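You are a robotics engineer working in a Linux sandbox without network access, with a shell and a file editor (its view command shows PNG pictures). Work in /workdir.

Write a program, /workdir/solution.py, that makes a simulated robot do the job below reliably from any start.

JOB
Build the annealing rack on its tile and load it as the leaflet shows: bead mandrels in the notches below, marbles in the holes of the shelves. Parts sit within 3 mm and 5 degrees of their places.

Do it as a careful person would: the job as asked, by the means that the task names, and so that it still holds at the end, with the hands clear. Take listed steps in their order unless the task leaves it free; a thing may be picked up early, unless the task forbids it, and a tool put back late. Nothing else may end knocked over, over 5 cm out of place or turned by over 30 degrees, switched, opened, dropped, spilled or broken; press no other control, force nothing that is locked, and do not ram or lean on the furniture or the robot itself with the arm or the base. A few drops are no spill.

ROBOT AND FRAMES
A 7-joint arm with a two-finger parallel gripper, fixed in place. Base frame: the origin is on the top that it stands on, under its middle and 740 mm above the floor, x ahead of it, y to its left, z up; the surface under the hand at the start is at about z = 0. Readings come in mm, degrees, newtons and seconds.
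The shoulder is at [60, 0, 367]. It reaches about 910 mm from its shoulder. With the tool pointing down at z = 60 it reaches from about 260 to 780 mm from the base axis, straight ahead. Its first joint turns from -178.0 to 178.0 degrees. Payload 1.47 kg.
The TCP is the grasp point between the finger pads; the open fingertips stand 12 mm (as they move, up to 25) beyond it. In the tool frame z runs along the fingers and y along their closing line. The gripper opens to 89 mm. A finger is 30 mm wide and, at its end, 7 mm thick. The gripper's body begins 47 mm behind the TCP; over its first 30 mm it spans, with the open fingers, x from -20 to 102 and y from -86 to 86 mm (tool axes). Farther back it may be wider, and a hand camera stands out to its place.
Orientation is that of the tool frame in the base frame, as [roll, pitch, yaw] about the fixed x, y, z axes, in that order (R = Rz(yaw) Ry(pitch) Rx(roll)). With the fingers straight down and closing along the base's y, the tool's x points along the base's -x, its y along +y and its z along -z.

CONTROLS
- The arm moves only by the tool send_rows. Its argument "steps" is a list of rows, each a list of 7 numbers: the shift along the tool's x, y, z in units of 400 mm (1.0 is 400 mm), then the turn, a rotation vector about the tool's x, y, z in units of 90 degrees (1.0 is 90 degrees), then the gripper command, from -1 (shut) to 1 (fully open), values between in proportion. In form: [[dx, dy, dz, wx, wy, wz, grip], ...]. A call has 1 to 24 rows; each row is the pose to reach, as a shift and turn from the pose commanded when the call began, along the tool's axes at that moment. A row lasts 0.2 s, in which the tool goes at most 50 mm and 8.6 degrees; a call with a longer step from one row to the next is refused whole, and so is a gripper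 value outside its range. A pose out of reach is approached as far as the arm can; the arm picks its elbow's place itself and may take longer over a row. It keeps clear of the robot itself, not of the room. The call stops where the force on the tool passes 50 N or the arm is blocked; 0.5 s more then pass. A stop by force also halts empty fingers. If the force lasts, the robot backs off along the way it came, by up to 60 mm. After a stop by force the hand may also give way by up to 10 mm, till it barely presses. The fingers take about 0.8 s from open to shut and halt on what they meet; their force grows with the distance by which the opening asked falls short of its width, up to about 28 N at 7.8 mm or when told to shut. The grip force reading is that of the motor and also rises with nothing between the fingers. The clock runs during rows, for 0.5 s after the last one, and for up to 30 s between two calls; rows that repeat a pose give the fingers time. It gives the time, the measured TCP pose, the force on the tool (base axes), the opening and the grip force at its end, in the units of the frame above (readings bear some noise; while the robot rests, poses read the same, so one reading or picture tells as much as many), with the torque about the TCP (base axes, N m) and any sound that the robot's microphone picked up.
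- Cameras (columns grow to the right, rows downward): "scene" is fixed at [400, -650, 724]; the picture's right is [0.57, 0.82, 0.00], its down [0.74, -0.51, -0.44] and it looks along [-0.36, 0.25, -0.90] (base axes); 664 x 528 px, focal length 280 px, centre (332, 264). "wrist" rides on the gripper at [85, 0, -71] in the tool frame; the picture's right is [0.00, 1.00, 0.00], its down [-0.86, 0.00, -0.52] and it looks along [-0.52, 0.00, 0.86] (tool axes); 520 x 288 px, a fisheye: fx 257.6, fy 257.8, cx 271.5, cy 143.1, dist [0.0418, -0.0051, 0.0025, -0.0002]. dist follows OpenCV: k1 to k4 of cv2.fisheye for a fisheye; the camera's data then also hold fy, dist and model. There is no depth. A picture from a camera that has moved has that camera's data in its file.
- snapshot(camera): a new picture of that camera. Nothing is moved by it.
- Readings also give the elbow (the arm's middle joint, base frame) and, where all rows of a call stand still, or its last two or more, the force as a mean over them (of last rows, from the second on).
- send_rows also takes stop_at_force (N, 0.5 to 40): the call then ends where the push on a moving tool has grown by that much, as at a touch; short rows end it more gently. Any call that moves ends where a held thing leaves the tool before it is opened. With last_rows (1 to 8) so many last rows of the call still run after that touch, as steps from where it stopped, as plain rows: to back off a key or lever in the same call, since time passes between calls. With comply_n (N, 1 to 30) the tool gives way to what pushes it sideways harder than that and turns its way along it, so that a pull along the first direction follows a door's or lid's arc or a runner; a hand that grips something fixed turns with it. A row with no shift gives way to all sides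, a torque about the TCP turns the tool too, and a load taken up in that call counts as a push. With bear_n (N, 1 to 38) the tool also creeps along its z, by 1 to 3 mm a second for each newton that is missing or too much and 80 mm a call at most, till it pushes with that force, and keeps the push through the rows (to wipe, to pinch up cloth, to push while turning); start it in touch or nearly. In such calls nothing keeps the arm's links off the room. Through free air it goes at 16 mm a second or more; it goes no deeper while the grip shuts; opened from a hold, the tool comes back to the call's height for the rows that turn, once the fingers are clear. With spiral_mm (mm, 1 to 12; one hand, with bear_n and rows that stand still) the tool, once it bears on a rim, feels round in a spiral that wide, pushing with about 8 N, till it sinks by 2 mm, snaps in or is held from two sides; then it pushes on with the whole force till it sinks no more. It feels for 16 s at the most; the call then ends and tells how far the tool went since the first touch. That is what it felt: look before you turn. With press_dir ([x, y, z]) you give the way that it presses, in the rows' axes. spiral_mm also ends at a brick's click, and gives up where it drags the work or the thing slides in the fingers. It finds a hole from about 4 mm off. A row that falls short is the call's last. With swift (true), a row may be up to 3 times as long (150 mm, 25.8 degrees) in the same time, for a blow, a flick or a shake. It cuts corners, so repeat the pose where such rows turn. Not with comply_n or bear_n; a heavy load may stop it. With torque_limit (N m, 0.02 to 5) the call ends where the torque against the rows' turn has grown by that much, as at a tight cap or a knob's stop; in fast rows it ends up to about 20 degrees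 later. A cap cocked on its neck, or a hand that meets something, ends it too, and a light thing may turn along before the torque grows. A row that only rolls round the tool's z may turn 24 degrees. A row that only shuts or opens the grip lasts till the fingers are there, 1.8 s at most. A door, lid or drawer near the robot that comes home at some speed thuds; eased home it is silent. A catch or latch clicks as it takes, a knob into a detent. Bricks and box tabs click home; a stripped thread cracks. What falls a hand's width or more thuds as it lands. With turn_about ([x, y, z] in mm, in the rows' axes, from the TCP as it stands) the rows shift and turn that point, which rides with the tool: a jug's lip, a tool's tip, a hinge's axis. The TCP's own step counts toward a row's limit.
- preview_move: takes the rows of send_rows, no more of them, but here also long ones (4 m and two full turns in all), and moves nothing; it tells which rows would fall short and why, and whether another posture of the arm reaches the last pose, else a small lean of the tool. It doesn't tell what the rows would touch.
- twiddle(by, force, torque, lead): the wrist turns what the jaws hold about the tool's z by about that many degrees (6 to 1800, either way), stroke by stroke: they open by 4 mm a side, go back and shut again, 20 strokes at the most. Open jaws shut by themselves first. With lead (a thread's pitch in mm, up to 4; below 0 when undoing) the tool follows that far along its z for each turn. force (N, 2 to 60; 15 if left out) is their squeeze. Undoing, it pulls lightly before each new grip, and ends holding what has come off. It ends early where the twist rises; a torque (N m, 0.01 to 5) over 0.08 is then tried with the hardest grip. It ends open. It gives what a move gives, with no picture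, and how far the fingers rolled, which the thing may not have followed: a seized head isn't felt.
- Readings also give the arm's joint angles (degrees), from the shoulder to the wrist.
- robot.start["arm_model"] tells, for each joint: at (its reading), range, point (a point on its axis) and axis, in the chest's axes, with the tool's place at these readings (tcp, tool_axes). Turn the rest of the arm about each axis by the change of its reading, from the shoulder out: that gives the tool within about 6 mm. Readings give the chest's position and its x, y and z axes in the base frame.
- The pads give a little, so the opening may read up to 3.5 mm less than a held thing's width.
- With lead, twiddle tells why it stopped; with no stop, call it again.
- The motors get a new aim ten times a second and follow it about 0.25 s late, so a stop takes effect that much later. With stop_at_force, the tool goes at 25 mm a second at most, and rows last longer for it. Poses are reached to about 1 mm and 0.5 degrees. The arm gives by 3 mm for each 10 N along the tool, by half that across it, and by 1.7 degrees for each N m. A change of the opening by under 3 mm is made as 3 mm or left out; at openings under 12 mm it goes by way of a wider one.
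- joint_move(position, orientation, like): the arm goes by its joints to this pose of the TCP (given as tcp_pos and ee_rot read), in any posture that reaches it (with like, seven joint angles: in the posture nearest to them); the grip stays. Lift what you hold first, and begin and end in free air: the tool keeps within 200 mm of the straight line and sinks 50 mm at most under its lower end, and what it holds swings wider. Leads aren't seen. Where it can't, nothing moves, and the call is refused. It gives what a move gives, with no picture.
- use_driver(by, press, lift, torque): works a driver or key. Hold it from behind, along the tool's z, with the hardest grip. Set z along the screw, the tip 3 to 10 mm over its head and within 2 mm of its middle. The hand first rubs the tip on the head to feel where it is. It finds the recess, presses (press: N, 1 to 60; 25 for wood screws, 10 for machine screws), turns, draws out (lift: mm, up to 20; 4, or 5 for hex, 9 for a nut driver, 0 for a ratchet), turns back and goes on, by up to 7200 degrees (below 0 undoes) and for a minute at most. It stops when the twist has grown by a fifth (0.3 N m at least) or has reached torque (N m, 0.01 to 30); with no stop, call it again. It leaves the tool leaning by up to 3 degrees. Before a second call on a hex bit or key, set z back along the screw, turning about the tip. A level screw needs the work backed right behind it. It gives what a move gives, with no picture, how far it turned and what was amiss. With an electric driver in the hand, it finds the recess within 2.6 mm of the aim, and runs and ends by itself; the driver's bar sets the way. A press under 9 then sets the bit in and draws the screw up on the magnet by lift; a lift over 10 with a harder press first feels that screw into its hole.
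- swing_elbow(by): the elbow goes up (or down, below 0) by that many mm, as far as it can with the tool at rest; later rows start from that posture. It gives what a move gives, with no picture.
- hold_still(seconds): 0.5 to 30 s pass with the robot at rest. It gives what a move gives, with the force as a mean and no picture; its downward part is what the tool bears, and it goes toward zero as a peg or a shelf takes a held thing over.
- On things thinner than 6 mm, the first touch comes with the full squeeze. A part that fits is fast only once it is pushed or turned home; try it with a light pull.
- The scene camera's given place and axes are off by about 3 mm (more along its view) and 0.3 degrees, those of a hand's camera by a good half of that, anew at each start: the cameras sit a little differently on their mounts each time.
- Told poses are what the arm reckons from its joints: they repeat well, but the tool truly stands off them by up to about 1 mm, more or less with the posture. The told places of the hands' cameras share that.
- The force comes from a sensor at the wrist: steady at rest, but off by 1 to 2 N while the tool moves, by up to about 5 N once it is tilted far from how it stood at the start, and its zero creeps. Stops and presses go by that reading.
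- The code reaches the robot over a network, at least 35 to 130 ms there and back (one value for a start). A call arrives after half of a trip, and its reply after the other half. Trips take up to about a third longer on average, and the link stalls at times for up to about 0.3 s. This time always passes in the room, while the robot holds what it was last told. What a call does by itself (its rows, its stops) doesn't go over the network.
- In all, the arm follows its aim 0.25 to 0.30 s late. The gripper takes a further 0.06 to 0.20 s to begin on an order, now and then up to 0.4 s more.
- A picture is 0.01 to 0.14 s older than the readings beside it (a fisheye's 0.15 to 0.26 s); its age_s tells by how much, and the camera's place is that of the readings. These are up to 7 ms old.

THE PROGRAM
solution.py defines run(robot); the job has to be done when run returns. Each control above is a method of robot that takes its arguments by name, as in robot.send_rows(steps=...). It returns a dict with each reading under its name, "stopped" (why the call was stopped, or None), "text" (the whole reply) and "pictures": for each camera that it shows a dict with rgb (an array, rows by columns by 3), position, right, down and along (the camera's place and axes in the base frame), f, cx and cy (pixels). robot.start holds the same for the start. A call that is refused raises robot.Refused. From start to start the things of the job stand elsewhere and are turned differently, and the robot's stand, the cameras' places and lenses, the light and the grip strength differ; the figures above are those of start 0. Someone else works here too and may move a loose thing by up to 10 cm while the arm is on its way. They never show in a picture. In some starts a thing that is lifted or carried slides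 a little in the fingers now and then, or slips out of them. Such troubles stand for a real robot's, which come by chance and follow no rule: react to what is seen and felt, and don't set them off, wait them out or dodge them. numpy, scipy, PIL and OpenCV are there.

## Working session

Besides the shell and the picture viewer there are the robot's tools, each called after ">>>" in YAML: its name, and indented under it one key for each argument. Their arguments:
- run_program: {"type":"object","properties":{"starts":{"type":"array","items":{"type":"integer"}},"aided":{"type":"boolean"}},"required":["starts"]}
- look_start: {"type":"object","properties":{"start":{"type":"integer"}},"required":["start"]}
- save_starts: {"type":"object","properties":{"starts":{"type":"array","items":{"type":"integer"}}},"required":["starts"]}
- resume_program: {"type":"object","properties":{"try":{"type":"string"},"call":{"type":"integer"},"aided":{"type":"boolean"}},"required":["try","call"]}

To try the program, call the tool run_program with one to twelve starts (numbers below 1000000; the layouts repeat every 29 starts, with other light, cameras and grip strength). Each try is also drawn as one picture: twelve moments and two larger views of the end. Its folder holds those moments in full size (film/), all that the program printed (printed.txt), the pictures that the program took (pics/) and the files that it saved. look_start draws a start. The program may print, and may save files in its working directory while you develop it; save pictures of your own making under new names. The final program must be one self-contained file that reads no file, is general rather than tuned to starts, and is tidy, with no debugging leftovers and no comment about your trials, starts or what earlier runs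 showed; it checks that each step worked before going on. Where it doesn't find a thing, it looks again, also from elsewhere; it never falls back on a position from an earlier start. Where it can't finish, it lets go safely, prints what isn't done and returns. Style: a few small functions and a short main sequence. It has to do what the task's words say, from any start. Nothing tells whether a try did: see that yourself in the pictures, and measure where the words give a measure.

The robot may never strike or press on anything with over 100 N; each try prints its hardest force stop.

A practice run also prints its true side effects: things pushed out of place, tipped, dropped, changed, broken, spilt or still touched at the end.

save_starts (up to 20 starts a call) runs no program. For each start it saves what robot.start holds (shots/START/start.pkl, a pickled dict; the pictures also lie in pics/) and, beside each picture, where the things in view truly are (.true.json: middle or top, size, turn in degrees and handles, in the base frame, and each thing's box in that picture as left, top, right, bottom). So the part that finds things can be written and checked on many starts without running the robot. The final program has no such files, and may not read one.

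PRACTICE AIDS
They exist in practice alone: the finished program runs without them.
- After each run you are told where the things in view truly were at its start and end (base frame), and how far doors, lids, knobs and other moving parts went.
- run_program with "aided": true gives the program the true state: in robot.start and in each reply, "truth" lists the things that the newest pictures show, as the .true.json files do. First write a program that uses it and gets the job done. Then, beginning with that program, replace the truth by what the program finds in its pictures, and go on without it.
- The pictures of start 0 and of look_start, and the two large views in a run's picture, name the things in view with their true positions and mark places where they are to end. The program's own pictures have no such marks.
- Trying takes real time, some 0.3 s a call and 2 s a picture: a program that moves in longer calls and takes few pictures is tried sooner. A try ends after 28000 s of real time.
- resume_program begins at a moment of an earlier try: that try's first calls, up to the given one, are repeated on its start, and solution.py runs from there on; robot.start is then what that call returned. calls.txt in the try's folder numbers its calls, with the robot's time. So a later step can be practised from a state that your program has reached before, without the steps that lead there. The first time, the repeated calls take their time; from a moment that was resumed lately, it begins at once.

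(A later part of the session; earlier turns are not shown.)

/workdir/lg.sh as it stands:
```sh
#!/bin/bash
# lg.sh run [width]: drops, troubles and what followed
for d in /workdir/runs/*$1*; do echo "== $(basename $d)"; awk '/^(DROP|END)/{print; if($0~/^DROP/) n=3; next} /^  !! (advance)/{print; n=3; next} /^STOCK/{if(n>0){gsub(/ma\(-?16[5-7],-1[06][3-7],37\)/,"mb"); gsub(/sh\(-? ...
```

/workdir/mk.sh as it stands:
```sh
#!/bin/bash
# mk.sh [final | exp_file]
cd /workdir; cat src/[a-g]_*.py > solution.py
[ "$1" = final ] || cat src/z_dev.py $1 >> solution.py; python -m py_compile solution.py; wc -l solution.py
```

>>> run_program:
  starts: [146,149,153,157]
  aided: true

```text
start 146: the program ran to its end; ended at 1735 s after 1135 calls; force stops 0; side effects: none; picture: runs/027_start146/film.png
truly, at the start (base frame, mm): notched mandrel rest middle [681.0, -247.0, 35.0], turned -135.0 degrees; narrow kiln shelf middle [739.0, -276.0, 32.0], turned -135.0 degrees; notched mandrel rest middle [375.0, 59.0, 35.0], turned -135.0 degrees; narrow kiln shelf middle [346.0, 117.0, 32.0], turned -135.0 degrees; kiln post middle [761.0, -46.0, 50.0], turned 116.0 degrees; sea swirl marble middle [748.0, -109.0, 37.0], turned 135.0 degrees; bead mandrel middle [691.0, -30.0, 33.0], turned 135.0 degrees; kiln post middle [437.0, 3.0, 50.0], turned -125.0 degrees; sea swirl marble middle [513.0, 126.0, 37.0], turned 135.0 degrees; bead mandrel middle [592.0, 69.0, 33.0], turned 135.0 degrees; kiln post middle [817.0, -159.0, 50.0], turned -51.0 degrees; sea swirl marble middle [706.0, -151.0, 37.0], turned 135.0 degrees; bead mandrel middle [656.0, -65.0, 33.0], turned 135.0 degrees; kiln post middle [393.0, -188.0, 11.0], turned 140.0 degrees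; sea swirl marble middle [471.0, 84.0, 37.0], turned 135.0 degrees; bead mandrel middle [556.0, 33.0, 33.0], turned 135.0 degrees
truly, at the end (base frame, mm): narrow kiln shelf middle [543.0, -80.0, 88.0], turned 135.0 degrees; narrow kiln shelf middle [486.0, -137.0, 88.0], turned 135.0 degrees; kiln post middle [421.0, -72.0, 56.0], turned 72.0 degrees; sea swirl marble middle [461.0, -111.0, 105.0], turned 136.0 degrees; bead mandrel middle [477.0, -70.0, 46.0], turned -135.0 degrees; kiln post middle [607.0, -144.0, 56.0], turned -79.0 degrees; sea swirl marble middle [512.0, -162.0, 105.0], turned 118.0 degrees; kiln post middle [478.0, -16.0, 56.0], turned -168.0 degrees; sea swirl marble middle [568.0, -106.0, 105.0], turned 79.0 degrees; bead mandrel middle [502.0, -96.0, 46.0], turned -135.0 degrees; kiln rack board middle [557.0, -66.0, 20.0], turned 135.0 degrees; rack tile middle [514.0, -108.0, 22.0], turned 135.0 degrees
Setback: dropped
Setback: dropped
Setback: no marble is in sight
Setback: no marble is in sight
Setback: no marble is in sight
Setback: no marble is in sight
Setback: no marble is in sight
Setback: no marble is in sight
Setback: no marble is in sight
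Setback: no marble is in sight
Setback: no marble is in sight
Setback: no marble is in sight
Setback: no marble is in sight
Setback: no marble is in sight
Setback: no marble is in sight
Setback: no marble is in sight
Not in place: marble

start 149: the program ran to its end; ended at 790 s after 522 calls; force stops 0; side effects: none; picture: runs/027_start149/film.png
truly, at the start (base frame, mm): notched mandrel rest middle [706.0, 257.0, 35.0], turned -90.0 degrees; narrow kiln shelf middle [768.0, 277.0, 32.0], turned -90.0 degrees; notched mandrel rest middle [274.0, 257.0, 35.0], turned -90.0 degrees; narrow kiln shelf middle [212.0, 277.0, 32.0], turned -90.0 degrees; kiln post middle [684.0, 453.0, 50.0], turned -99.0 degrees; sea swirl marble middle [656.0, 402.0, 37.0], turned 180.0 degrees; bead mandrel middle [560.0, 417.0, 33.0], turned 180.0 degrees; kiln post middle [321.0, 286.0, 50.0], turned -45.0 degrees; sea swirl marble middle [324.0, 402.0, 37.0], turned -180.0 degrees; bead mandrel middle [420.0, 417.0, 33.0], turned 180.0 degrees; kiln post middle [638.0, 258.0, 50.0], turned -130.0 degrees; sea swirl marble middle [656.0, 342.0, 37.0], turned 180.0 degrees; bead mandrel middle [560.0, 367.0, 33.0], turned 180.0 degrees; kiln post middle [547.0, 143.0, 50.0], turned 3.0 degrees; sea swirl marble middle [324.0, 342.0, 37.0], turned -180.0 degrees; bead mandrel middle [420.0, 367.0, 33.0], turned 180.0 degrees
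truly, at the end (base frame, mm): notched mandrel rest middle [491.0, 198.0, 37.0], turned -180.0 degrees; narrow kiln shelf middle [491.0, 278.0, 88.0], turned -180.0 degrees; notched mandrel rest middle [491.0, 277.0, 37.0], turned -180.0 degrees; narrow kiln shelf middle [492.0, 198.0, 88.0], turned -180.0 degrees; kiln post middle [400.0, 277.0, 56.0], turned -129.0 degrees; sea swirl marble middle [455.0, 278.0, 105.0], turned 150.0 degrees; bead mandrel middle [509.0, 238.0, 46.0], turned 90.0 degrees; kiln post middle [400.0, 197.0, 56.0], turned -89.0 degrees; sea swirl marble middle [456.0, 197.0, 105.0], turned 165.0 degrees; bead mandrel middle [437.0, 237.0, 46.0], turned -89.0 degrees; kiln post middle [582.0, 277.0, 56.0], turned -145.0 degrees; sea swirl marble middle [528.0, 198.0, 105.0], turned 165.0 degrees; bead mandrel middle [545.0, 238.0, 46.0], turned 90.0 degrees; kiln post middle [582.0, 198.0, 56.0], turned -11.0 degrees; sea swirl marble middle [527.0, 278.0, 105.0], turned -164.0 degrees; bead mandrel middle [473.0, 238.0, 46.0], turned -90.0 degrees
Setback: dropped
Setback: dropped
The rack is built and loaded.

start 153: the program ran to its end; ended at 877 s after 564 calls; force stops 0; side effects: none; picture: runs/027_start153/film.png
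truly, at the start (base frame, mm): notched mandrel rest middle [307.0, -656.0, 35.0], turned 180.0 degrees; narrow kiln shelf middle [327.0, -718.0, 32.0], turned -180.0 degrees; notched mandrel rest middle [307.0, -224.0, 35.0], turned 180.0 degrees; narrow kiln shelf middle [327.0, -162.0, 32.0], turned -180.0 degrees; kiln post middle [308.0, -577.0, 50.0], turned -10.0 degrees; sea swirl marble middle [452.0, -606.0, 37.0], turned 90.0 degrees; bead mandrel middle [467.0, -510.0, 33.0], turned 90.0 degrees; kiln post middle [190.0, -341.0, 50.0], turned -13.0 degrees; sea swirl marble middle [452.0, -274.0, 37.0], turned 90.0 degrees; bead mandrel middle [467.0, -370.0, 33.0], turned 90.0 degrees; kiln post middle [201.0, -660.0, 50.0], turned 1.0 degrees; sea swirl marble middle [392.0, -606.0, 37.0], turned 90.0 degrees; bead mandrel middle [417.0, -510.0, 33.0], turned 90.0 degrees; kiln post middle [506.0, -238.0, 25.0], turned 90.0 degrees; sea swirl marble middle [392.0, -274.0, 37.0], turned 90.0 degrees; bead mandrel middle [417.0, -370.0, 33.0], turned 90.0 degrees
truly, at the end (base frame, mm): narrow kiln shelf middle [327.0, -441.0, 88.0], turned -90.0 degrees; notched mandrel rest middle [327.0, -441.0, 37.0], turned 90.0 degrees; narrow kiln shelf middle [247.0, -441.0, 88.0], turned 90.0 degrees; kiln post middle [247.0, -532.0, 56.0], turned -39.0 degrees; sea swirl marble middle [327.0, -405.0, 105.0], turned -176.0 degrees; bead mandrel middle [288.0, -459.0, 46.0], turned -180.0 degrees; kiln post middle [247.0, -350.0, 56.0], turned -42.0 degrees; sea swirl marble middle [246.0, -477.0, 105.0], turned 58.0 degrees; bead mandrel middle [288.0, -387.0, 46.0], turned 180.0 degrees; kiln post middle [327.0, -532.0, 56.0], turned -13.0 degrees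; sea swirl marble middle [247.0, -405.0, 105.0], turned 87.0 degrees; bead mandrel middle [286.0, -495.0, 46.0], turned -180.0 degrees; kiln post middle [327.0, -349.0, 56.0], turned 49.0 degrees; sea swirl marble middle [328.0, -477.0, 105.0], turned 29.0 degrees; bead mandrel middle [288.0, -424.0, 46.0], turned 180.0 degrees; rack tile middle [287.0, -441.0, 22.0], turned 90.0 degrees
Setback: dropped
Setback: dropped
The rack is built and loaded.

start 157: the program ran to its end; ended at 916 s after 560 calls; force stops 0; side effects: none; picture: runs/027_start157/film.png
truly, at the start (base frame, mm): notched mandrel rest middle [739.0, -2.0, 18.0], turned 135.0 degrees; narrow kiln shelf middle [739.0, -276.0, 32.0], turned -135.0 degrees; notched mandrel rest middle [375.0, 59.0, 35.0], turned -135.0 degrees; narrow kiln shelf middle [346.0, 117.0, 32.0], turned -135.0 degrees; kiln post middle [604.0, -215.0, 50.0], turned -114.0 degrees; sea swirl marble middle [748.0, -109.0, 37.0], turned 135.0 degrees; bead mandrel middle [691.0, -30.0, 33.0], turned 135.0 degrees; kiln post middle [238.0, -42.0, 11.0], turned 131.0 degrees; sea swirl marble middle [513.0, 126.0, 37.0], turned 135.0 degrees; bead mandrel middle [592.0, 69.0, 33.0], turned 135.0 degrees; kiln post middle [777.0, -164.0, 25.0], turned 136.0 degrees; sea swirl marble middle [706.0, -151.0, 37.0], turned 135.0 degrees; bead mandrel middle [656.0, -65.0, 33.0], turned 135.0 degrees; kiln post middle [482.0, 183.0, 50.0], turned -104.0 degrees; sea swirl marble middle [471.0, 84.0, 37.0], turned 135.0 degrees; bead mandrel middle [556.0, 33.0, 33.0], turned 135.0 degrees
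truly, at the end (base frame, mm): notched mandrel rest middle [543.0, -80.0, 37.0], turned 135.0 degrees; narrow kiln shelf middle [544.0, -80.0, 88.0], turned 135.0 degrees; notched mandrel rest middle [487.0, -137.0, 37.0], turned 135.0 degrees; narrow kiln shelf middle [487.0, -136.0, 88.0], turned 135.0 degrees; kiln post middle [551.0, -201.0, 56.0], turned -144.0 degrees; sea swirl marble middle [569.0, -105.0, 105.0], turned 145.0 degrees; bead mandrel middle [529.0, -121.0, 46.0], turned -135.0 degrees; kiln post middle [607.0, -144.0, 56.0], turned 168.0 degrees; sea swirl marble middle [512.0, -161.0, 105.0], turned 103.0 degrees; bead mandrel middle [503.0, -96.0, 46.0], turned 45.0 degrees; kiln post middle [479.0, -16.0, 56.0], turned 66.0 degrees; sea swirl marble middle [461.0, -111.0, 105.0], turned 136.0 degrees; bead mandrel middle [554.0, -146.0, 46.0], turned -135.0 degrees; kiln post middle [422.0, -72.0, 56.0], turned -164.0 degrees; sea swirl marble middle [518.0, -55.0, 105.0], turned 90.0 degrees; bead mandrel middle [477.0, -70.0, 46.0], turned -135.0 degrees
Setback: dropped
Setback: dropped
The rack is built and loaded.
```

```bash
cd /workdir && ./lg.sh 027 160 | head -80
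```

```text
== 027_start146
DROP shelf 0.31 (-225.2,-51.4,122.2)(8.5,8.1,-121.0)
DROP truth narrow kiln shelf (-226,-48,33) tilt 1
  !! advance dropped
STOCK re* re* ma* ma* ma* ma* po* po* po* po* sh(-226,-48,34) sh* mb mb mb mb
MOVE shelf (-226,-48,34) -> (0,-40,88) w 50 cost 4.0 (-226.2,-48.4,52.9)hd-120 ln0 (-0.0,-40.0,106.9)hd180 ln0 cpu 78
MOVE marble (167,-165,37) -> (-36,40,105) w 28 cost 2.2 (166.7,-165.1,54.0)hd-120 ln0 (-36.0,40.0,122.3)hd-150 ln0 cpu 80
DROP marble 0.89 (-19.8,11.8,152.1)(0.3,-0.1,-146.6)
DROP truth sea swirl marble (-37,-19,44) tilt 132
DROP truth kiln rack board (-1,-60,20) tilt 0
  !! advance dropped
STOCK re* re* ma* ma* ma* ma* po* po* po* po* sh* sh* mb mb mb ma?
STOCK re* re* ma* ma* ma* ma* po* po* po* po* sh* sh* mb mb mb ma?
MOVE marble (-166,-105,37) -> (-36,40,105) w 28 cost 2.2 (-165.8,-104.9,54.0)hd-150 ln0 (-36.0,40.0,122.3)hd-165 ln0 cpu 89
MOVE marble (-166,-165,37) -> (36,40,105) w 28 cost 2.2 (-166.0,-165.4,54.0)hd-150 ln0 (36.0,40.0,122.3)hd-150 ln0 cpu 91
MOVE marble (166,-105,37) -> (-36,-40,105) w 28 cost 2.2 (166.0,-104.9,54.0)hd-90 ln0 (-36.0,-40.0,122.3)hd-150 ln0 cpu 92
  !! advance no marble is in sight
STOCK re* re* ma* ma* ma* ma* po* po* po* po* sh* sh* ma* ma* ma* ma?
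STOCK re* re* ma* ma* ma* ma* po* po* po* po* sh* sh* ma* ma* ma* ma?
  !! advance no marble is in sight
STOCK re* re* ma* ma* ma* ma* po* po* po* po* sh* sh* ma* ma* ma* ma?
STOCK re* re* ma* ma* ma* ma* po* po* po* po* sh* sh* ma* ma* ma* ma?
  !! advance no marble is in sight
STOCK re* re* ma* ma* ma* ma* po* po* po* po* sh* sh* ma* ma* ma* ma?
STOCK re* re* ma* ma* ma* ma* po* po* po* po* sh* sh* ma* ma* ma* ma?
  !! advance no marble is in sight
STOCK re* re* ma* ma* ma* ma* po* po* po* po* sh* sh* ma* ma* ma* ma?
STOCK re* re* ma* ma* ma* ma* po* po* po* po* sh* sh* ma* ma* ma* ma?
  !! advance no marble is in sight
STOCK re* re* ma* ma* ma* ma* po* po* po* po* sh* sh* ma* ma* ma* ma?
STOCK re* re* ma* ma* ma* ma* po* po* po* po* sh* sh* ma* ma* ma* ma?
  !! advance no marble is in sight
STOCK re* re* ma* ma* ma* ma* po* po* po* po* sh* sh* ma* ma* ma* ma?
STOCK re* re* ma* ma* ma* ma* po* po* po* po* sh* sh* ma* ma* ma* ma?
  !! advance no marble is in sight
STOCK re* re* ma* ma* ma* ma* po* po* po* po* sh* sh* ma* ma* ma* ma?
STOCK re* re* ma* ma* ma* ma* po* po* po* po* sh* sh* ma* ma* ma* ma?
  !! advance no marble is in sight
STOCK re* re* ma* ma* ma* ma* po* po* po* po* sh* sh* ma* ma* ma* ma?
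STOCK re* re* ma* ma* ma* ma* po* po* po* po* sh* sh* ma* ma* ma* ma?
  !! advance no marble is in sight
STOCK re* re* ma* ma* ma* ma* po* po* po* po* sh* sh* ma* ma* ma* ma?
STOCK re* re* ma* ma* ma* ma* po* po* po* po* sh* sh* ma* ma* ma* ma?
  !! advance no marble is in sight
STOCK re* re* ma* ma* ma* ma* po* po* po* po* sh* sh* ma* ma* ma* ma?
STOCK re* re* ma* ma* ma* ma* po* po* po* po* sh* sh* ma* ma* ma* ma?
  !! advance no marble is in sight
STOCK re* re* ma* ma* ma* ma* po* po* po* po* sh* sh* ma* ma* ma* ma?
STOCK re* re* ma* ma* ma* ma* po* po* po* po* sh* sh* ma* ma* ma* ma?
  !! advance no marble is in sight
STOCK re* re* ma* ma* ma* ma* po* po* po* po* sh* sh* ma* ma* ma* ma?
STOCK re* re* ma* ma* ma* ma* po* po* po* po* sh* sh* ma* ma* ma* ma?
  !! advance no marble is in sight
STOCK re* re* ma* ma* ma* ma* po* po* po* po* sh* sh* ma* ma* ma* ma?
STOCK re* re* ma* ma* ma* ma* po* po* po* po* sh* sh* ma* ma* ma* ma?
  !! advance no marble is in sight
STOCK re* re* ma* ma* ma* ma* po* po* po* po* sh* sh* ma* ma* ma* ma?
STOCK re* re* ma* ma* ma* ma* po* po* po* po* sh* sh* ma* ma* ma* ma?
END truth boar(-0.1,-19.9,-17.0) | n 11 mean (-0.7,-0.4,-0.0)
END cpu 203
== 027_start149
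DROP mandrel 0.89 (-58.0,-14.0,122.3)(76.5,64.2,-76.8)
DROP truth bead mandrel (-60,-12,57) tilt 45
  !! advance dropped
STOCK re* re* ma(-60,-12,58) mh mh mh po(-148,-21,50)t0 po(-57,94,50)t0 po(169,-49,50)t0 po(-195,-216,50)t0 sh sh mb mb mb mb
MOVE mandrel (-60,-12,58) -> (-54,0,46) w 20 cost 2.5 (-59.9,-12.0,74.4)hd-102 ln0 (-54.0,0.0,62.8)hd90 ln0 cpu 48
MOVE mandrel (-70,-180,33) -> (-18,0,46) w 20 cost 1.5 (-70.3,-180.1,49.8)hd-180 ln-0 (-18.0,-0.0,62.8)hd-90 ln-0 cpu 49
DROP mandrel 0.47 (-58.3,-95.5,126.8)(102.3,40.0,-102.2)
DROP truth bead mandrel (-58,-98,25) tilt 54
  !! advance dropped
STOCK re* re* ma* ma(-58,-98,27) mh mh po(-148,-21,50)t0 po(-57,94,50)t0 po(168,-49,50)t0 po(-195,-216,50)t0 sh sh mb mb mb mb
MOVE mandrel (-58,-98,27) -> (-18,0,46) w 20 cost 4.6 (-59.7,-99.5,43.6)hd-134 ln-9 (-18.0,0.0,62.8)hd90 ln0 cpu 55
MOVE mandrel (70,-130,33) -> (18,0,46) w 20 cost 1.9 (69.7,-130.1,49.8)hd-180 ln-0 (18.0,-0.0,62.8)hd-90 ln-0 cpu 57
MOVE mandrel (70,-180,33) -> (54,0,46) w 20 cost 1.4 (69.7,-180.0,49.8)hd180 ln-0 (54.0,-0.0,62.8)hd-90 ln-0 cpu 58
END truth marb(-1.0,1.0,-0.3) | n 16 mean (-1.0,-1.1,-0.0)
END cpu 77
== 027_start153
DROP mandrel 0.50 (-67.8,-63.5,123.2)(101.2,41.2,-101.2)
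DROP truth bead mandrel (-72,-63,41) tilt 65
  !! advance dropped
```

View /workdir/runs/027_start146/film.png

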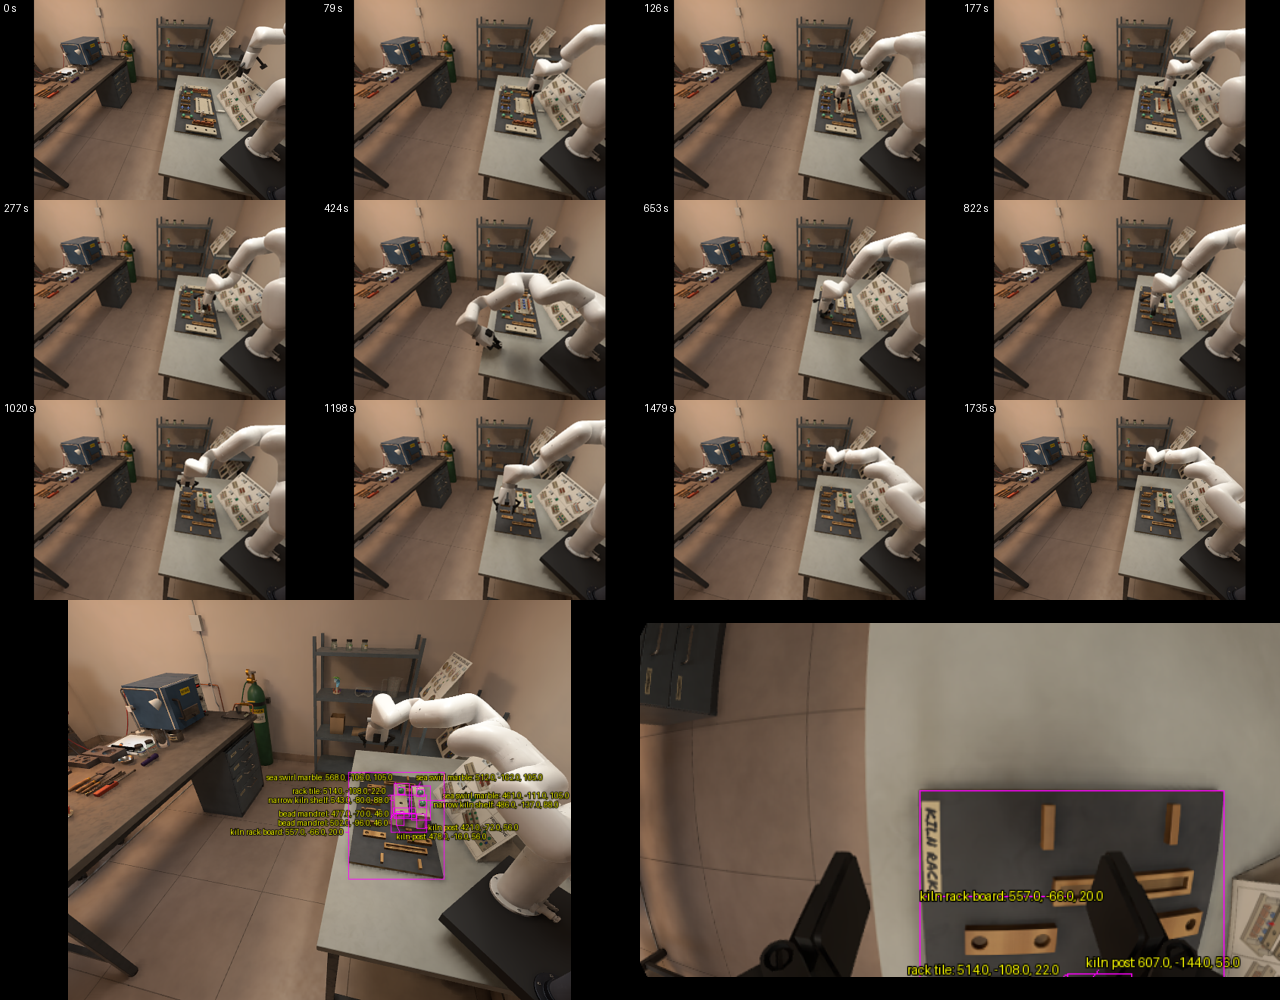

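```bash
cd /workdir && ./mk.sh final && awk 'length>120' solution.py | wc -l && grep -n -i -E "open\(|pickle|truth|resume|debug|start [0-9]|layout" solution.py; sed -n 1,420p solution.py
```

```text
1635 solution.py
0
"""Builds the annealing rack on its tile and loads it.

The robot finds the kit and its parts by fitting their outlines to pictures.
It then fills the rack's places in the leaflet's order: rests, mandrels, posts,
shelves, marbles. Each move is checked by sight and touch, and after a setback
the robot looks the table over again and plans from what it sees.

Lengths are in mm and angles in degrees. Poses are 4x4 matrices in the kit's
frame: its origin is on the table under the tile's middle, x runs along the
tile, y toward the leaflet and z up.
"""
import contextlib
import functools
import itertools
from dataclasses import dataclass, field

import cv2
import numpy as np
from scipy.spatial.transform import Rotation

X, Y, Z = np.eye(3)
inv = np.linalg.inv


# ---------------------------------------------------------------- geometry

def pose(place=(0, 0, 0), turn=(0, 0, 0)):
    """The pose with this origin and this rotation vector."""
    matrix = np.eye(4)
    matrix[:3, :3] = cv2.Rodrigues(np.radians(np.array(turn, float)))[0]
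    matrix[:3, 3] = place
    return matrix


def turn(axis, angle):
    return pose(turn=axis * angle)


def turn_of(matrix):
    return Rotation.from_matrix(matrix[:3, :3]).as_rotvec(degrees=True)


def hand_pose(place, heading, lean=0):
    """Fingers down, the camera toward `heading` and raised by `lean`."""
    return pose(place) @ turn(Z, heading) @ turn(Y, -lean) @ turn(X, 180)


def apply(matrix, points):
    return np.asarray(points) @ matrix[:3, :3].T + matrix[:3, 3]


def unit(vectors):
    return vectors / (np.linalg.norm(vectors, axis=-1, keepdims=True) + 1e-9)


def angle_between(a, b):
    return np.degrees(np.arccos(np.clip(unit(a) @ unit(b), -1, 1)))


def raised(frame, height):
    return pose(Z * height) @ frame


def swung(frame, axis, onto):
    """The frame, turned about its origin by the least turn that takes `axis` onto `onto`."""
    result = frame.copy()
    result[:3, :3] = turn(unit(np.cross(axis, onto)), angle_between(axis, onto))[:3, :3] @ frame[:3, :3]
    return result


def spread(poses, points):
    """The points as carried by each of many poses: (poses, points, 3)."""
    return points @ poses[:, :3, :3].transpose(0, 2, 1) + poses[:, None, :3, 3]


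def grid(*ranges):
    return np.stack(np.meshgrid(*ranges, indexing="ij"), -1).reshape(-1, len(ranges))


class Body:
    """A union of solids, each (frame, half sizes, radius about z, radius all round)."""

    def __init__(self, solids=()):
        self.solids = list(solids)

    def __add__(self, other):
        return Body(self.solids + other.solids)

    def at(self, frame):
        return Body((frame @ solid[0], *solid[1:]) for solid in self.solids)

    def distance(self, points, far=40.0):
        """Signed distance of the points from the body, capped at `far`."""
        flat = np.asarray(points, float).reshape(-1, 3)
        nearest = np.full(len(flat), far)
        low, high = flat.min(0, initial=np.inf) - far, flat.max(0, initial=-np.inf) + far
        for frame, half, corner, ball in self.solids:
            extent = np.abs(frame[:3, :3]) @ half
            if (frame[:3, 3] + extent < low).any() or (frame[:3, 3] - extent > high).any():
                continue
            x, y, z = (np.abs((flat - frame[:3, 3]) @ frame[:3, :3]) - half + ball).T
            side = outside(x + corner, y + corner) - corner
            nearest = np.minimum(nearest, outside(side, z) - ball)
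        return nearest.reshape(np.shape(points)[:-1])

    def skin(self, step):
        """Points on the surface of each solid, about `step` apart."""
        points = [np.zeros((0, 3))]
        for frame, half, corner, ball in self.solids:
            shell = grid(*(np.linspace(-h, h, int(np.ceil(2 * h / step)) + 1) for h in half))
            shell = shell[(np.abs(shell) > half - 1e-6).any(1)]
            if corner:
                shell[:, :2] *= corner / np.maximum(np.linalg.norm(shell[:, :2], axis=1, keepdims=True), corner)
            points.append(apply(frame, unit(shell) * ball if ball else shell))
        return np.vstack(points)


def outside(a, b):
    """Signed distance from the quarter plane where a and b are both negative."""
    return np.sqrt(np.maximum(a, 0) ** 2 + np.maximum(b, 0) ** 2) + np.minimum(np.maximum(a, b), 0)


def box(xs, ys, zs):
    ends = np.array([xs, ys, zs], float)
    return Body([(pose(ends.mean(1)), np.ptp(ends, axis=1) / 2, 0, 0)])


def rod(radius, zs, x=0, y=0):
    return Body([(pose((x, y, np.mean(zs))), np.array([radius, radius, np.ptp(zs) / 2]), radius, 0)])


def ball(radius):
    return Body([(pose(), np.full(3, float(radius)), 0, radius)])


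def union(bodies):
    return sum(bodies, Body())


# An outline is an array of samples, each five vectors: a point, the tangent,
# the normals of the two faces that meet there, and three radii. A sample with
# radii lies on the axis of a round surface and stands for its contour.

def rims(corners, zs, step=8, sharp=True):
    """The edges of a prism. Clockwise corners make it a hole."""
    starts = np.c_[corners, np.zeros(len(corners))]
    sides = np.roll(starts, -1, 0) - starts
    normals = np.cross(unit(sides), Z)
    samples = []
    for start, side, normal, before in zip(starts, sides, normals, np.roll(normals, 1, 0)):
        count = max(1, round(np.linalg.norm(side) / step))
        for share, (z, face) in itertools.product((np.arange(count) + 0.5) / count, zip(zs[::-1], (Z, -Z))):
            samples.append([start + share * side + z * Z, unit(side), normal, face, 0 * X])
        if sharp and len(zs) == 2:
            samples += [[start + z * Z, Z, normal, before, 0 * X] for z in np.linspace(*zs, 5)[1:-1]]
    return np.array(samples)


def oblong(half_x, half_y, x=0, y=0):
    return np.array([(-1, -1), (1, -1), (1, 1), (-1, 1)]) * (half_x, half_y) + (x, y)


def circle(radius, x=0, y=0, count=16):
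    angles = np.arange(count) * 2 * np.pi / count
    return np.c_[np.cos(angles), np.sin(angles)] * radius / np.cos(np.pi / count) + (x, y)


def hole_rims(radius, places, zs):
    return np.vstack([rims(circle(radius, *place)[::-1], zs, sharp=False) for place in places])


def flanks(radius, zs):
    """The two contour lines of a rod along z."""
    return np.array([[z * Z, side * Z, 0 * X, 0 * X, np.full(3, radius)] for z in zs for side in (1, -1)])


def globe(*radii):
    return np.array([[0 * X, unit(way), 0 * X, 0 * X, radii] for way in grid(*[(-1., 0., 1.)] * 3) if way.any()])


def contour(outline, eyes):
    """The outline's points as seen from each eye, and which of them face it."""
    points, tangents, normals, others, radii = outline.transpose(1, 0, 2)
    rays = unit(points - eyes[:, None])
    across = np.cross(tangents, rays)
    facing = np.minimum((rays * normals).sum(-1), (rays * others).sum(-1)) < -0.05
    rounded = (radii[:, 0] > 0) & (np.linalg.norm(across, axis=-1) > 0.2)
    return points + radii * unit(radii * across), facing | rounded


# ---------------------------------------------------------------- the kit

SIDES = (-1, 1)
MAT_TOP, TILE_TOP = 14, 30
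TILE_HOLES = [(x, y) for y in (40, -40) for x in (-91, 91)]
NOTCHES = (-54, -18, 18, 54)

TABLE = box((-600, 600), (-283, 517), (-50, 0))
WALL = box((-2000, 2000), (500, 600), (0, 2000))
MAT = box((-310, 310), (-220, 100), (0, MAT_TOP))
TILE = box((-104, 104), (-66, 66), (MAT_TOP, TILE_TOP))
HOLDERS = union(
    body for s in SIDES for body in (
        box((s * 152, s * 180), (-9, 79), (MAT_TOP, 28)),
        box((s * 152, s * 180), (-179, -91), (MAT_TOP, 25)),
        box((s * 203.5, s * 228.5), (-96.5, 56.5), (MAT_TOP, 25)),
        box((s * 258, s * 298), (-120, 40), (MAT_TOP, 26)),
        box((s * 24, s * 32), (-197, -113), (MAT_TOP, 39)),
        box((s * 108, s * 116), (-197, -113), (MAT_TOP, 39)),
        box((s * 104, s * 117), (-12, 12), (MAT_TOP, 24)),
        box((s * 70, s * 94), (-79, 79), (MAT_TOP, 24))))
RACK = box((-104, 104), (-66, 66), (TILE_TOP, 130))
FIXTURES = TABLE + MAT + TILE + HOLDERS
ROBOT_STAND = (box((-138, 138), (-136, 218), (58, 100)) + rod(110, (0, 58))
               + rod(68, (100, 430), 60) + rod(45, (100, 1200), -110, 170))

TILE_OUTLINE = np.vstack(
    [rims(oblong(104, 66), [TILE_TOP], 6), hole_rims(6.5, TILE_HOLES, [TILE_TOP])]
    + [rims(oblong(70.7, 6.6, 0, s * 40)[::-1], [TILE_TOP], 5) for s in SIDES])
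KIT_OUTLINE = np.vstack(
    [TILE_OUTLINE, rims(oblong(310, 160, 0, -60), [MAT_TOP], 16)]
    + [rims(oblong(14, 44, s * 166, 35), [28]) for s in SIDES]
    + [hole_rims(6.6, [(s * 166, 5), (s * 166, 65)], [28]) for s in SIDES])


@dataclass(eq=False)
class Kind:
    """A kind of thing: its shape and colour, and how it can lie and be held."""
    name: str
    body: Body
    outline: np.ndarray
    core: np.ndarray          # points that show the thing's own colour
    colour: tuple             # ranges of brightness, red, blue and red + blue
    postures: list            # turns in which it is searched for
    symmetries: list = field(default_factory=lambda: [pose()])
    grips: list = field(default_factory=list)
    homes: list = field(default_factory=list)     # its places in the holders
    goals: list = field(default_factory=list)     # its places in the rack
    sink: float = 0                               # how deep it goes into such a place
    stands: list = field(default_factory=list)    # turns for setting it down (x away from the robot), handiest first
    leeway: tuple = (4, 4, 4)                     # how far off such a place it may seem while the place holds it


@dataclass(eq=False)
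class Grip:
    hand: np.ndarray          # the hand's pose in the part's frame
    width: float
    cost: float


def tip_reach(gap):
    """How far the fingertips stand beyond the TCP at this opening."""
    return np.interp(gap, (22, 35, 50, 70, 89), (25.3, 24.7, 22.9, 18.8, 12.4))


def grip(frame, width, lean, depth, cost=0.0):
    """Fingers closing along the frame's y, their tips `depth` past its origin."""
    hand = frame @ hand_pose((0, 0, 0), 0, lean) @ pose((0, 0, depth - tip_reach(width)))
    return Grip(hand, width, cost)


def corner_depth(lean, below):
    """The depth at which a leaning finger's lowest corner is `below` the grip point."""
    return (below - 15 * abs(np.sin(np.radians(lean)))) / np.cos(np.radians(lean))


def spins(axis, step, end=360):
    return [turn(axis, angle) for angle in np.arange(0, end, step)]


def products(*groups):
    return [np.linalg.multi_dot([pose(), *turns]) for turns in itertools.product(*groups)]


def rest_profile():
    corners = [(-70, -18), (70, -18), (70, 18)]
    for x in NOTCHES[::-1]:
        corners += [(x + 7.5, 18), (x + 2.8, 10), (x + 2.8, 7), (x - 2.8, 7), (x - 2.8, 10), (x - 7.5, 18)]
    return np.array(corners + [(-70, 18)])


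UPRIGHT = turn(X, 90)         # a rest's y, which points to its notches, turned up
LYING = turn(Y, 90)           # a rod's z turned level
ROUND = products(spins(Z, 15), spins(X, 180))
LEANS = (0, 15, -15, 30, -30, 45, -45)
FAN = [turn(Z, angle) for angle in LEANS]

REST = Kind(
    "rest",
    box((-70, 70), (-18, 7), (-6, 6)) + union(
        box(xs, (7, 18), (-6, 6)) for xs in ((-70, -61), (-47, -25), (-11, 11), (25, 47), (61, 70))),
    rims(rest_profile(), (-6, 6), 5),
    grid((-64, -36, 0, 36, 64), (0, 13), [0]),
    ((-4, 1), (0.35, 1.2), (-0.6, -0.12), (0.04, 0.8)),
    products(spins(Z, 6), [turn(X, roll) for roll in (0, 45, 90, -45)]) + products(spins(Z, 15), [LYING]),
    spins(Y, 180),
    [grip(pose((x, 9, 0)) @ inv(UPRIGHT), 12, lean, corner_depth(lean, below), abs(x) / 25 + (10 - below) / 3)
     for x in (0, 36, -36) for lean in LEANS for below in (10, 6)]
    + [grip(pose((x, 0, 0)) @ turn(Z, side), 36, lean, corner_depth(lean, 4.5), 1 + abs(x) / 15)
       for x in (0, 30, -30) for side in (0, 180) for lean in LEANS]
    + [grip(pose((x, 0, 0)) @ turn(Z, side), 36, 0, depth, 6 - depth + abs(x) / 15)
       for x in (0, 25, -25, 48, -48) for side in (0, 180) for depth in (2, 0, -2.3)],
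    [pose((s * 216, -20, 35)) @ turn(Z, 90) @ UPRIGHT for s in SIDES],
    [pose((0, y, 37)) @ UPRIGHT for y in (40, -40)], 11,
    [products(spins(Z, 30, 180), [UPRIGHT]), products(FAN, [turn(Z, -90) @ LYING]), products(FAN, spins(Z, 180))])

MANDREL = Kind(
    "mandrel",
    ball(10) + rod(2, (-62, 62)),
    np.vstack([globe(10, 10, 12.6), flanks(2.3, (-22, -19, -16, 16, 19, 22)),
               flanks(2, [s * z for s in SIDES for z in range(28, 62, 5)]),
               rims(circle(2, count=4), (-62, 62), sharp=False), rims(circle(2.3, count=4), (-24, 24), sharp=False)]),
    grid((-4, 4), (-4, 4), (-5, 0, 5)),
    ((-1.2, 1), (-0.8, -0.1), (0.24, 1.5), (0.1, 1)),
    products(spins(Z, 6, 180), [LYING]) + products(spins(Z, 9), [turn(Y, 75), turn(Y, 55)]),
    ROUND,
    [grip(inv(LYING), 20, lean, depth, cost) for lean in LEANS for depth, cost in ((8.5, 0), (5, 8), (2.5, 12))],
    [pose((s * 70, y, 33)) @ LYING for s in SIDES for y in (-130, -180)],
    [pose((x, 0, 46)) @ turn(Z, 90) @ LYING for x in NOTCHES], 12,
    [products(spins(Z, 45, 180), [LYING])],
    (4, 4, 2))

POST = Kind(
    "post",
    rod(11, (-26, 26)) + rod(6, (-36, 36)),
    np.vstack([flanks(11, np.linspace(-23, 23, 10)), flanks(6, (-33, -30, 30, 33)),
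               rims(circle(11), (-26, 26), sharp=False), rims(circle(6, count=10), (-36, 36), sharp=False)]),
    np.vstack([grid((-4, 4), (-4, 4), (-20, 0, 20)), [(0, 0, -31), (0, 0, 31)]]),
    ((-0.68, 1), (-0.13, 0.12), (-0.07, 0.2), (0.008, 0.1)),
    [pose()] + products(spins(Z, 12, 180), [LYING]) + products(spins(Z, 20), [turn(Y, 68), turn(Y, 42)]),
    ROUND,
    [grip(pose((0, 0, 12)), 22, lean, 11) for lean in (0, 15, -15, 30, -30)]
    + [grip(pose((0, 0, z)), 22, s * lean, corner_depth(90 - lean, 9), 1 + abs(z - 6) / 10)
       for z in (6, -2, 14, 22, 30) for s in SIDES for lean in (45, 55, 35, 65, 75, 90) if z < 0.4 * lean - 1]
    + [grip(pose((0, 0, z)), 22, s * lean, corner_depth(90 - lean, below), 4 + abs(z) / 10)
       for z in (0, 10, 18, 30) for s in SIDES for lean, below in ((90, 3.5), (75, 4), (75, 6), (55, 4.5), (45, 5))
       if z < 0.4 * lean - 5]
    + [grip(UPRIGHT @ pose((x, 0, 0), Z * skew), 72, 0, depth, 7 - depth / 2 + abs(x) / 4 + abs(skew) / 3)
       for x in (0, 4, -4, 9, -9) for depth in (8, 4) for skew in (0, 8, -8, 16, -16)],
    [pose((s * 166, y, 54)) for s in SIDES for y in (5, 65)],
    [pose((x, y, 56)) for x, y in TILE_HOLES], 10,
    [[pose()], products(FAN[:3], [LYING])])

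SHELF = Kind(
    "shelf",
    box((-103, 103), (-25, 25), (-6, 6)),
    np.vstack([rims(oblong(103, 25), (-6, 6)), hole_rims(6.6, [(-91, 0), (91, 0)], (-6, 6)),
               hole_rims(7.3, [(-36, 0), (36, 0)], (-6, 6))]),
    grid(np.linspace(-95, 95, 5), (-17, 17), [4]),
    ((-0.6, 1), (-0.09, 0.1), (-0.1, 0.08), (-0.05, 0.05)),
    spins(Z, 4, 180) + products(spins(Z, 8), [turn(Y, 10), turn(Y, 22), turn(X, 20), turn(X, 45)]),
    products(spins(Z, 180), spins(X, 180)),
    [grip(pose((x, 0, 0), X * s * roll), 50, lean, corner_depth(lean, below), abs(x) / 10 + roll / 2 + cost)
     for x in (0, 25, -25, 45, -45) for lean in LEANS[:5] for s in SIDES
     for roll, below, cost in ((0, 13, 0), (0, 4, 3), (0, 1, 7), (8, 11, 0), (13.5, 8, 0), (17, 6.5, 2))
     if roll or s > 0],
    [pose((s * 278, -40, 32)) @ turn(Z, 90) for s in SIDES],
    [pose((0, y, 88)) for y in (40, -40)], 10,
    [spins(Z, 90, 180)])

MARBLE = Kind(
    "marble",
    ball(14),
    globe(14, 14, 14),
    grid((-6, 6), (-6, 6), (-6, 6)),
    ((-1.2, 1), (-1.5, -0.15), (-0.35, 0.1), (-2, -0.14)),
    [pose()],
    products(spins(Z, 15), [turn(Y, lean) for lean in LEANS]),
    [grip(pose(), 28, 0, depth, 8 - depth) for depth in (8, 5)],
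    [pose((s * 166, y, 37)) for s in SIDES for y in (-105, -165)],
    [pose((s * 36, y, 105.3)) for y in (40, -40) for s in SIDES], 2)

LEAFLET = Kind(
    "leaflet",
    box((-211, 211), (-8, 298), (-150, 0)),
    rims(oblong(210, 148.5, 0, 148.5), [0], 10),
    np.vstack([grid(np.linspace(-204, 204, 15), [4], [0]), grid((-206, 206), (20, 50, 80), [0])]),
    ((-0.4, 1), (-0.04, 0.06), (-0.02, 0.1), (0.02, 0.11)),
    [turn(Z, yaw) @ turn(X, 60) for yaw in range(-30, 31, 2)])

PARTS = (REST, MANDREL, POST, SHELF, MARBLE)


def hand_body(gap):
    """The fingers and the rest of the hand at this opening, in the tool's frame."""
    inner, tip = gap / 2, tip_reach(gap)
    fingers = union(
        body for s in SIDES for body in (
            box((-15, 15), (s * inner, s * (inner + 7)), (tip - 7, tip)),
            box((-15, 15), (s * inner, s * (inner + 10)), (tip - 16, tip - 7)),
            box((-15, 15), (s * inner, s * (inner + 13)), (tip - 42, tip - 16))))
    links = union(
        body for s in SIDES for body in (
            box((-17, 17), (s * inner, s * (inner + 22)), (tip - 56, tip - 40)),
            box((-17, 17), (s * inner, s * (inner + 37)), (tip - 70, tip - 54)),
            box((-10, 10), (s * inner, s * (55 + 0.36 * gap)), (tip - 95, tip - 66))))
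    housing = (box((-22, 22), (-54, 54), (-150, -47)) + union(rod(38, (-150, -80), 0, s * 12) for s in SIDES)
               + box((-62, -38), (-18, 18), (-128, -85)) + rod(44, (-260, -150))
               + box((38, 95), (-7, 7), (-140, -95))
               + box((-15, 15), (-15, 15), (-30, 1)).at(pose((85, 0, -71)) @ turn(Y, -31)))
    return fingers, links + housing


@functools.cache
def hand_skin(gap):
    fingers, rest = hand_body(gap)
    return fingers.skin(5), rest.skin(12)


# ---------------------------------------------------------------- vision

GLARE = (0, 0.03)             # the colour taken for overexposed pixels: that of any pale thing


def camera_pose(picture):
    matrix = pose(picture["position"])
    axes = np.transpose([picture[key] for key in ("right", "down", "along")])
    matrix[:3, :3] = Rotation.from_matrix(axes).as_matrix()
    return matrix
```

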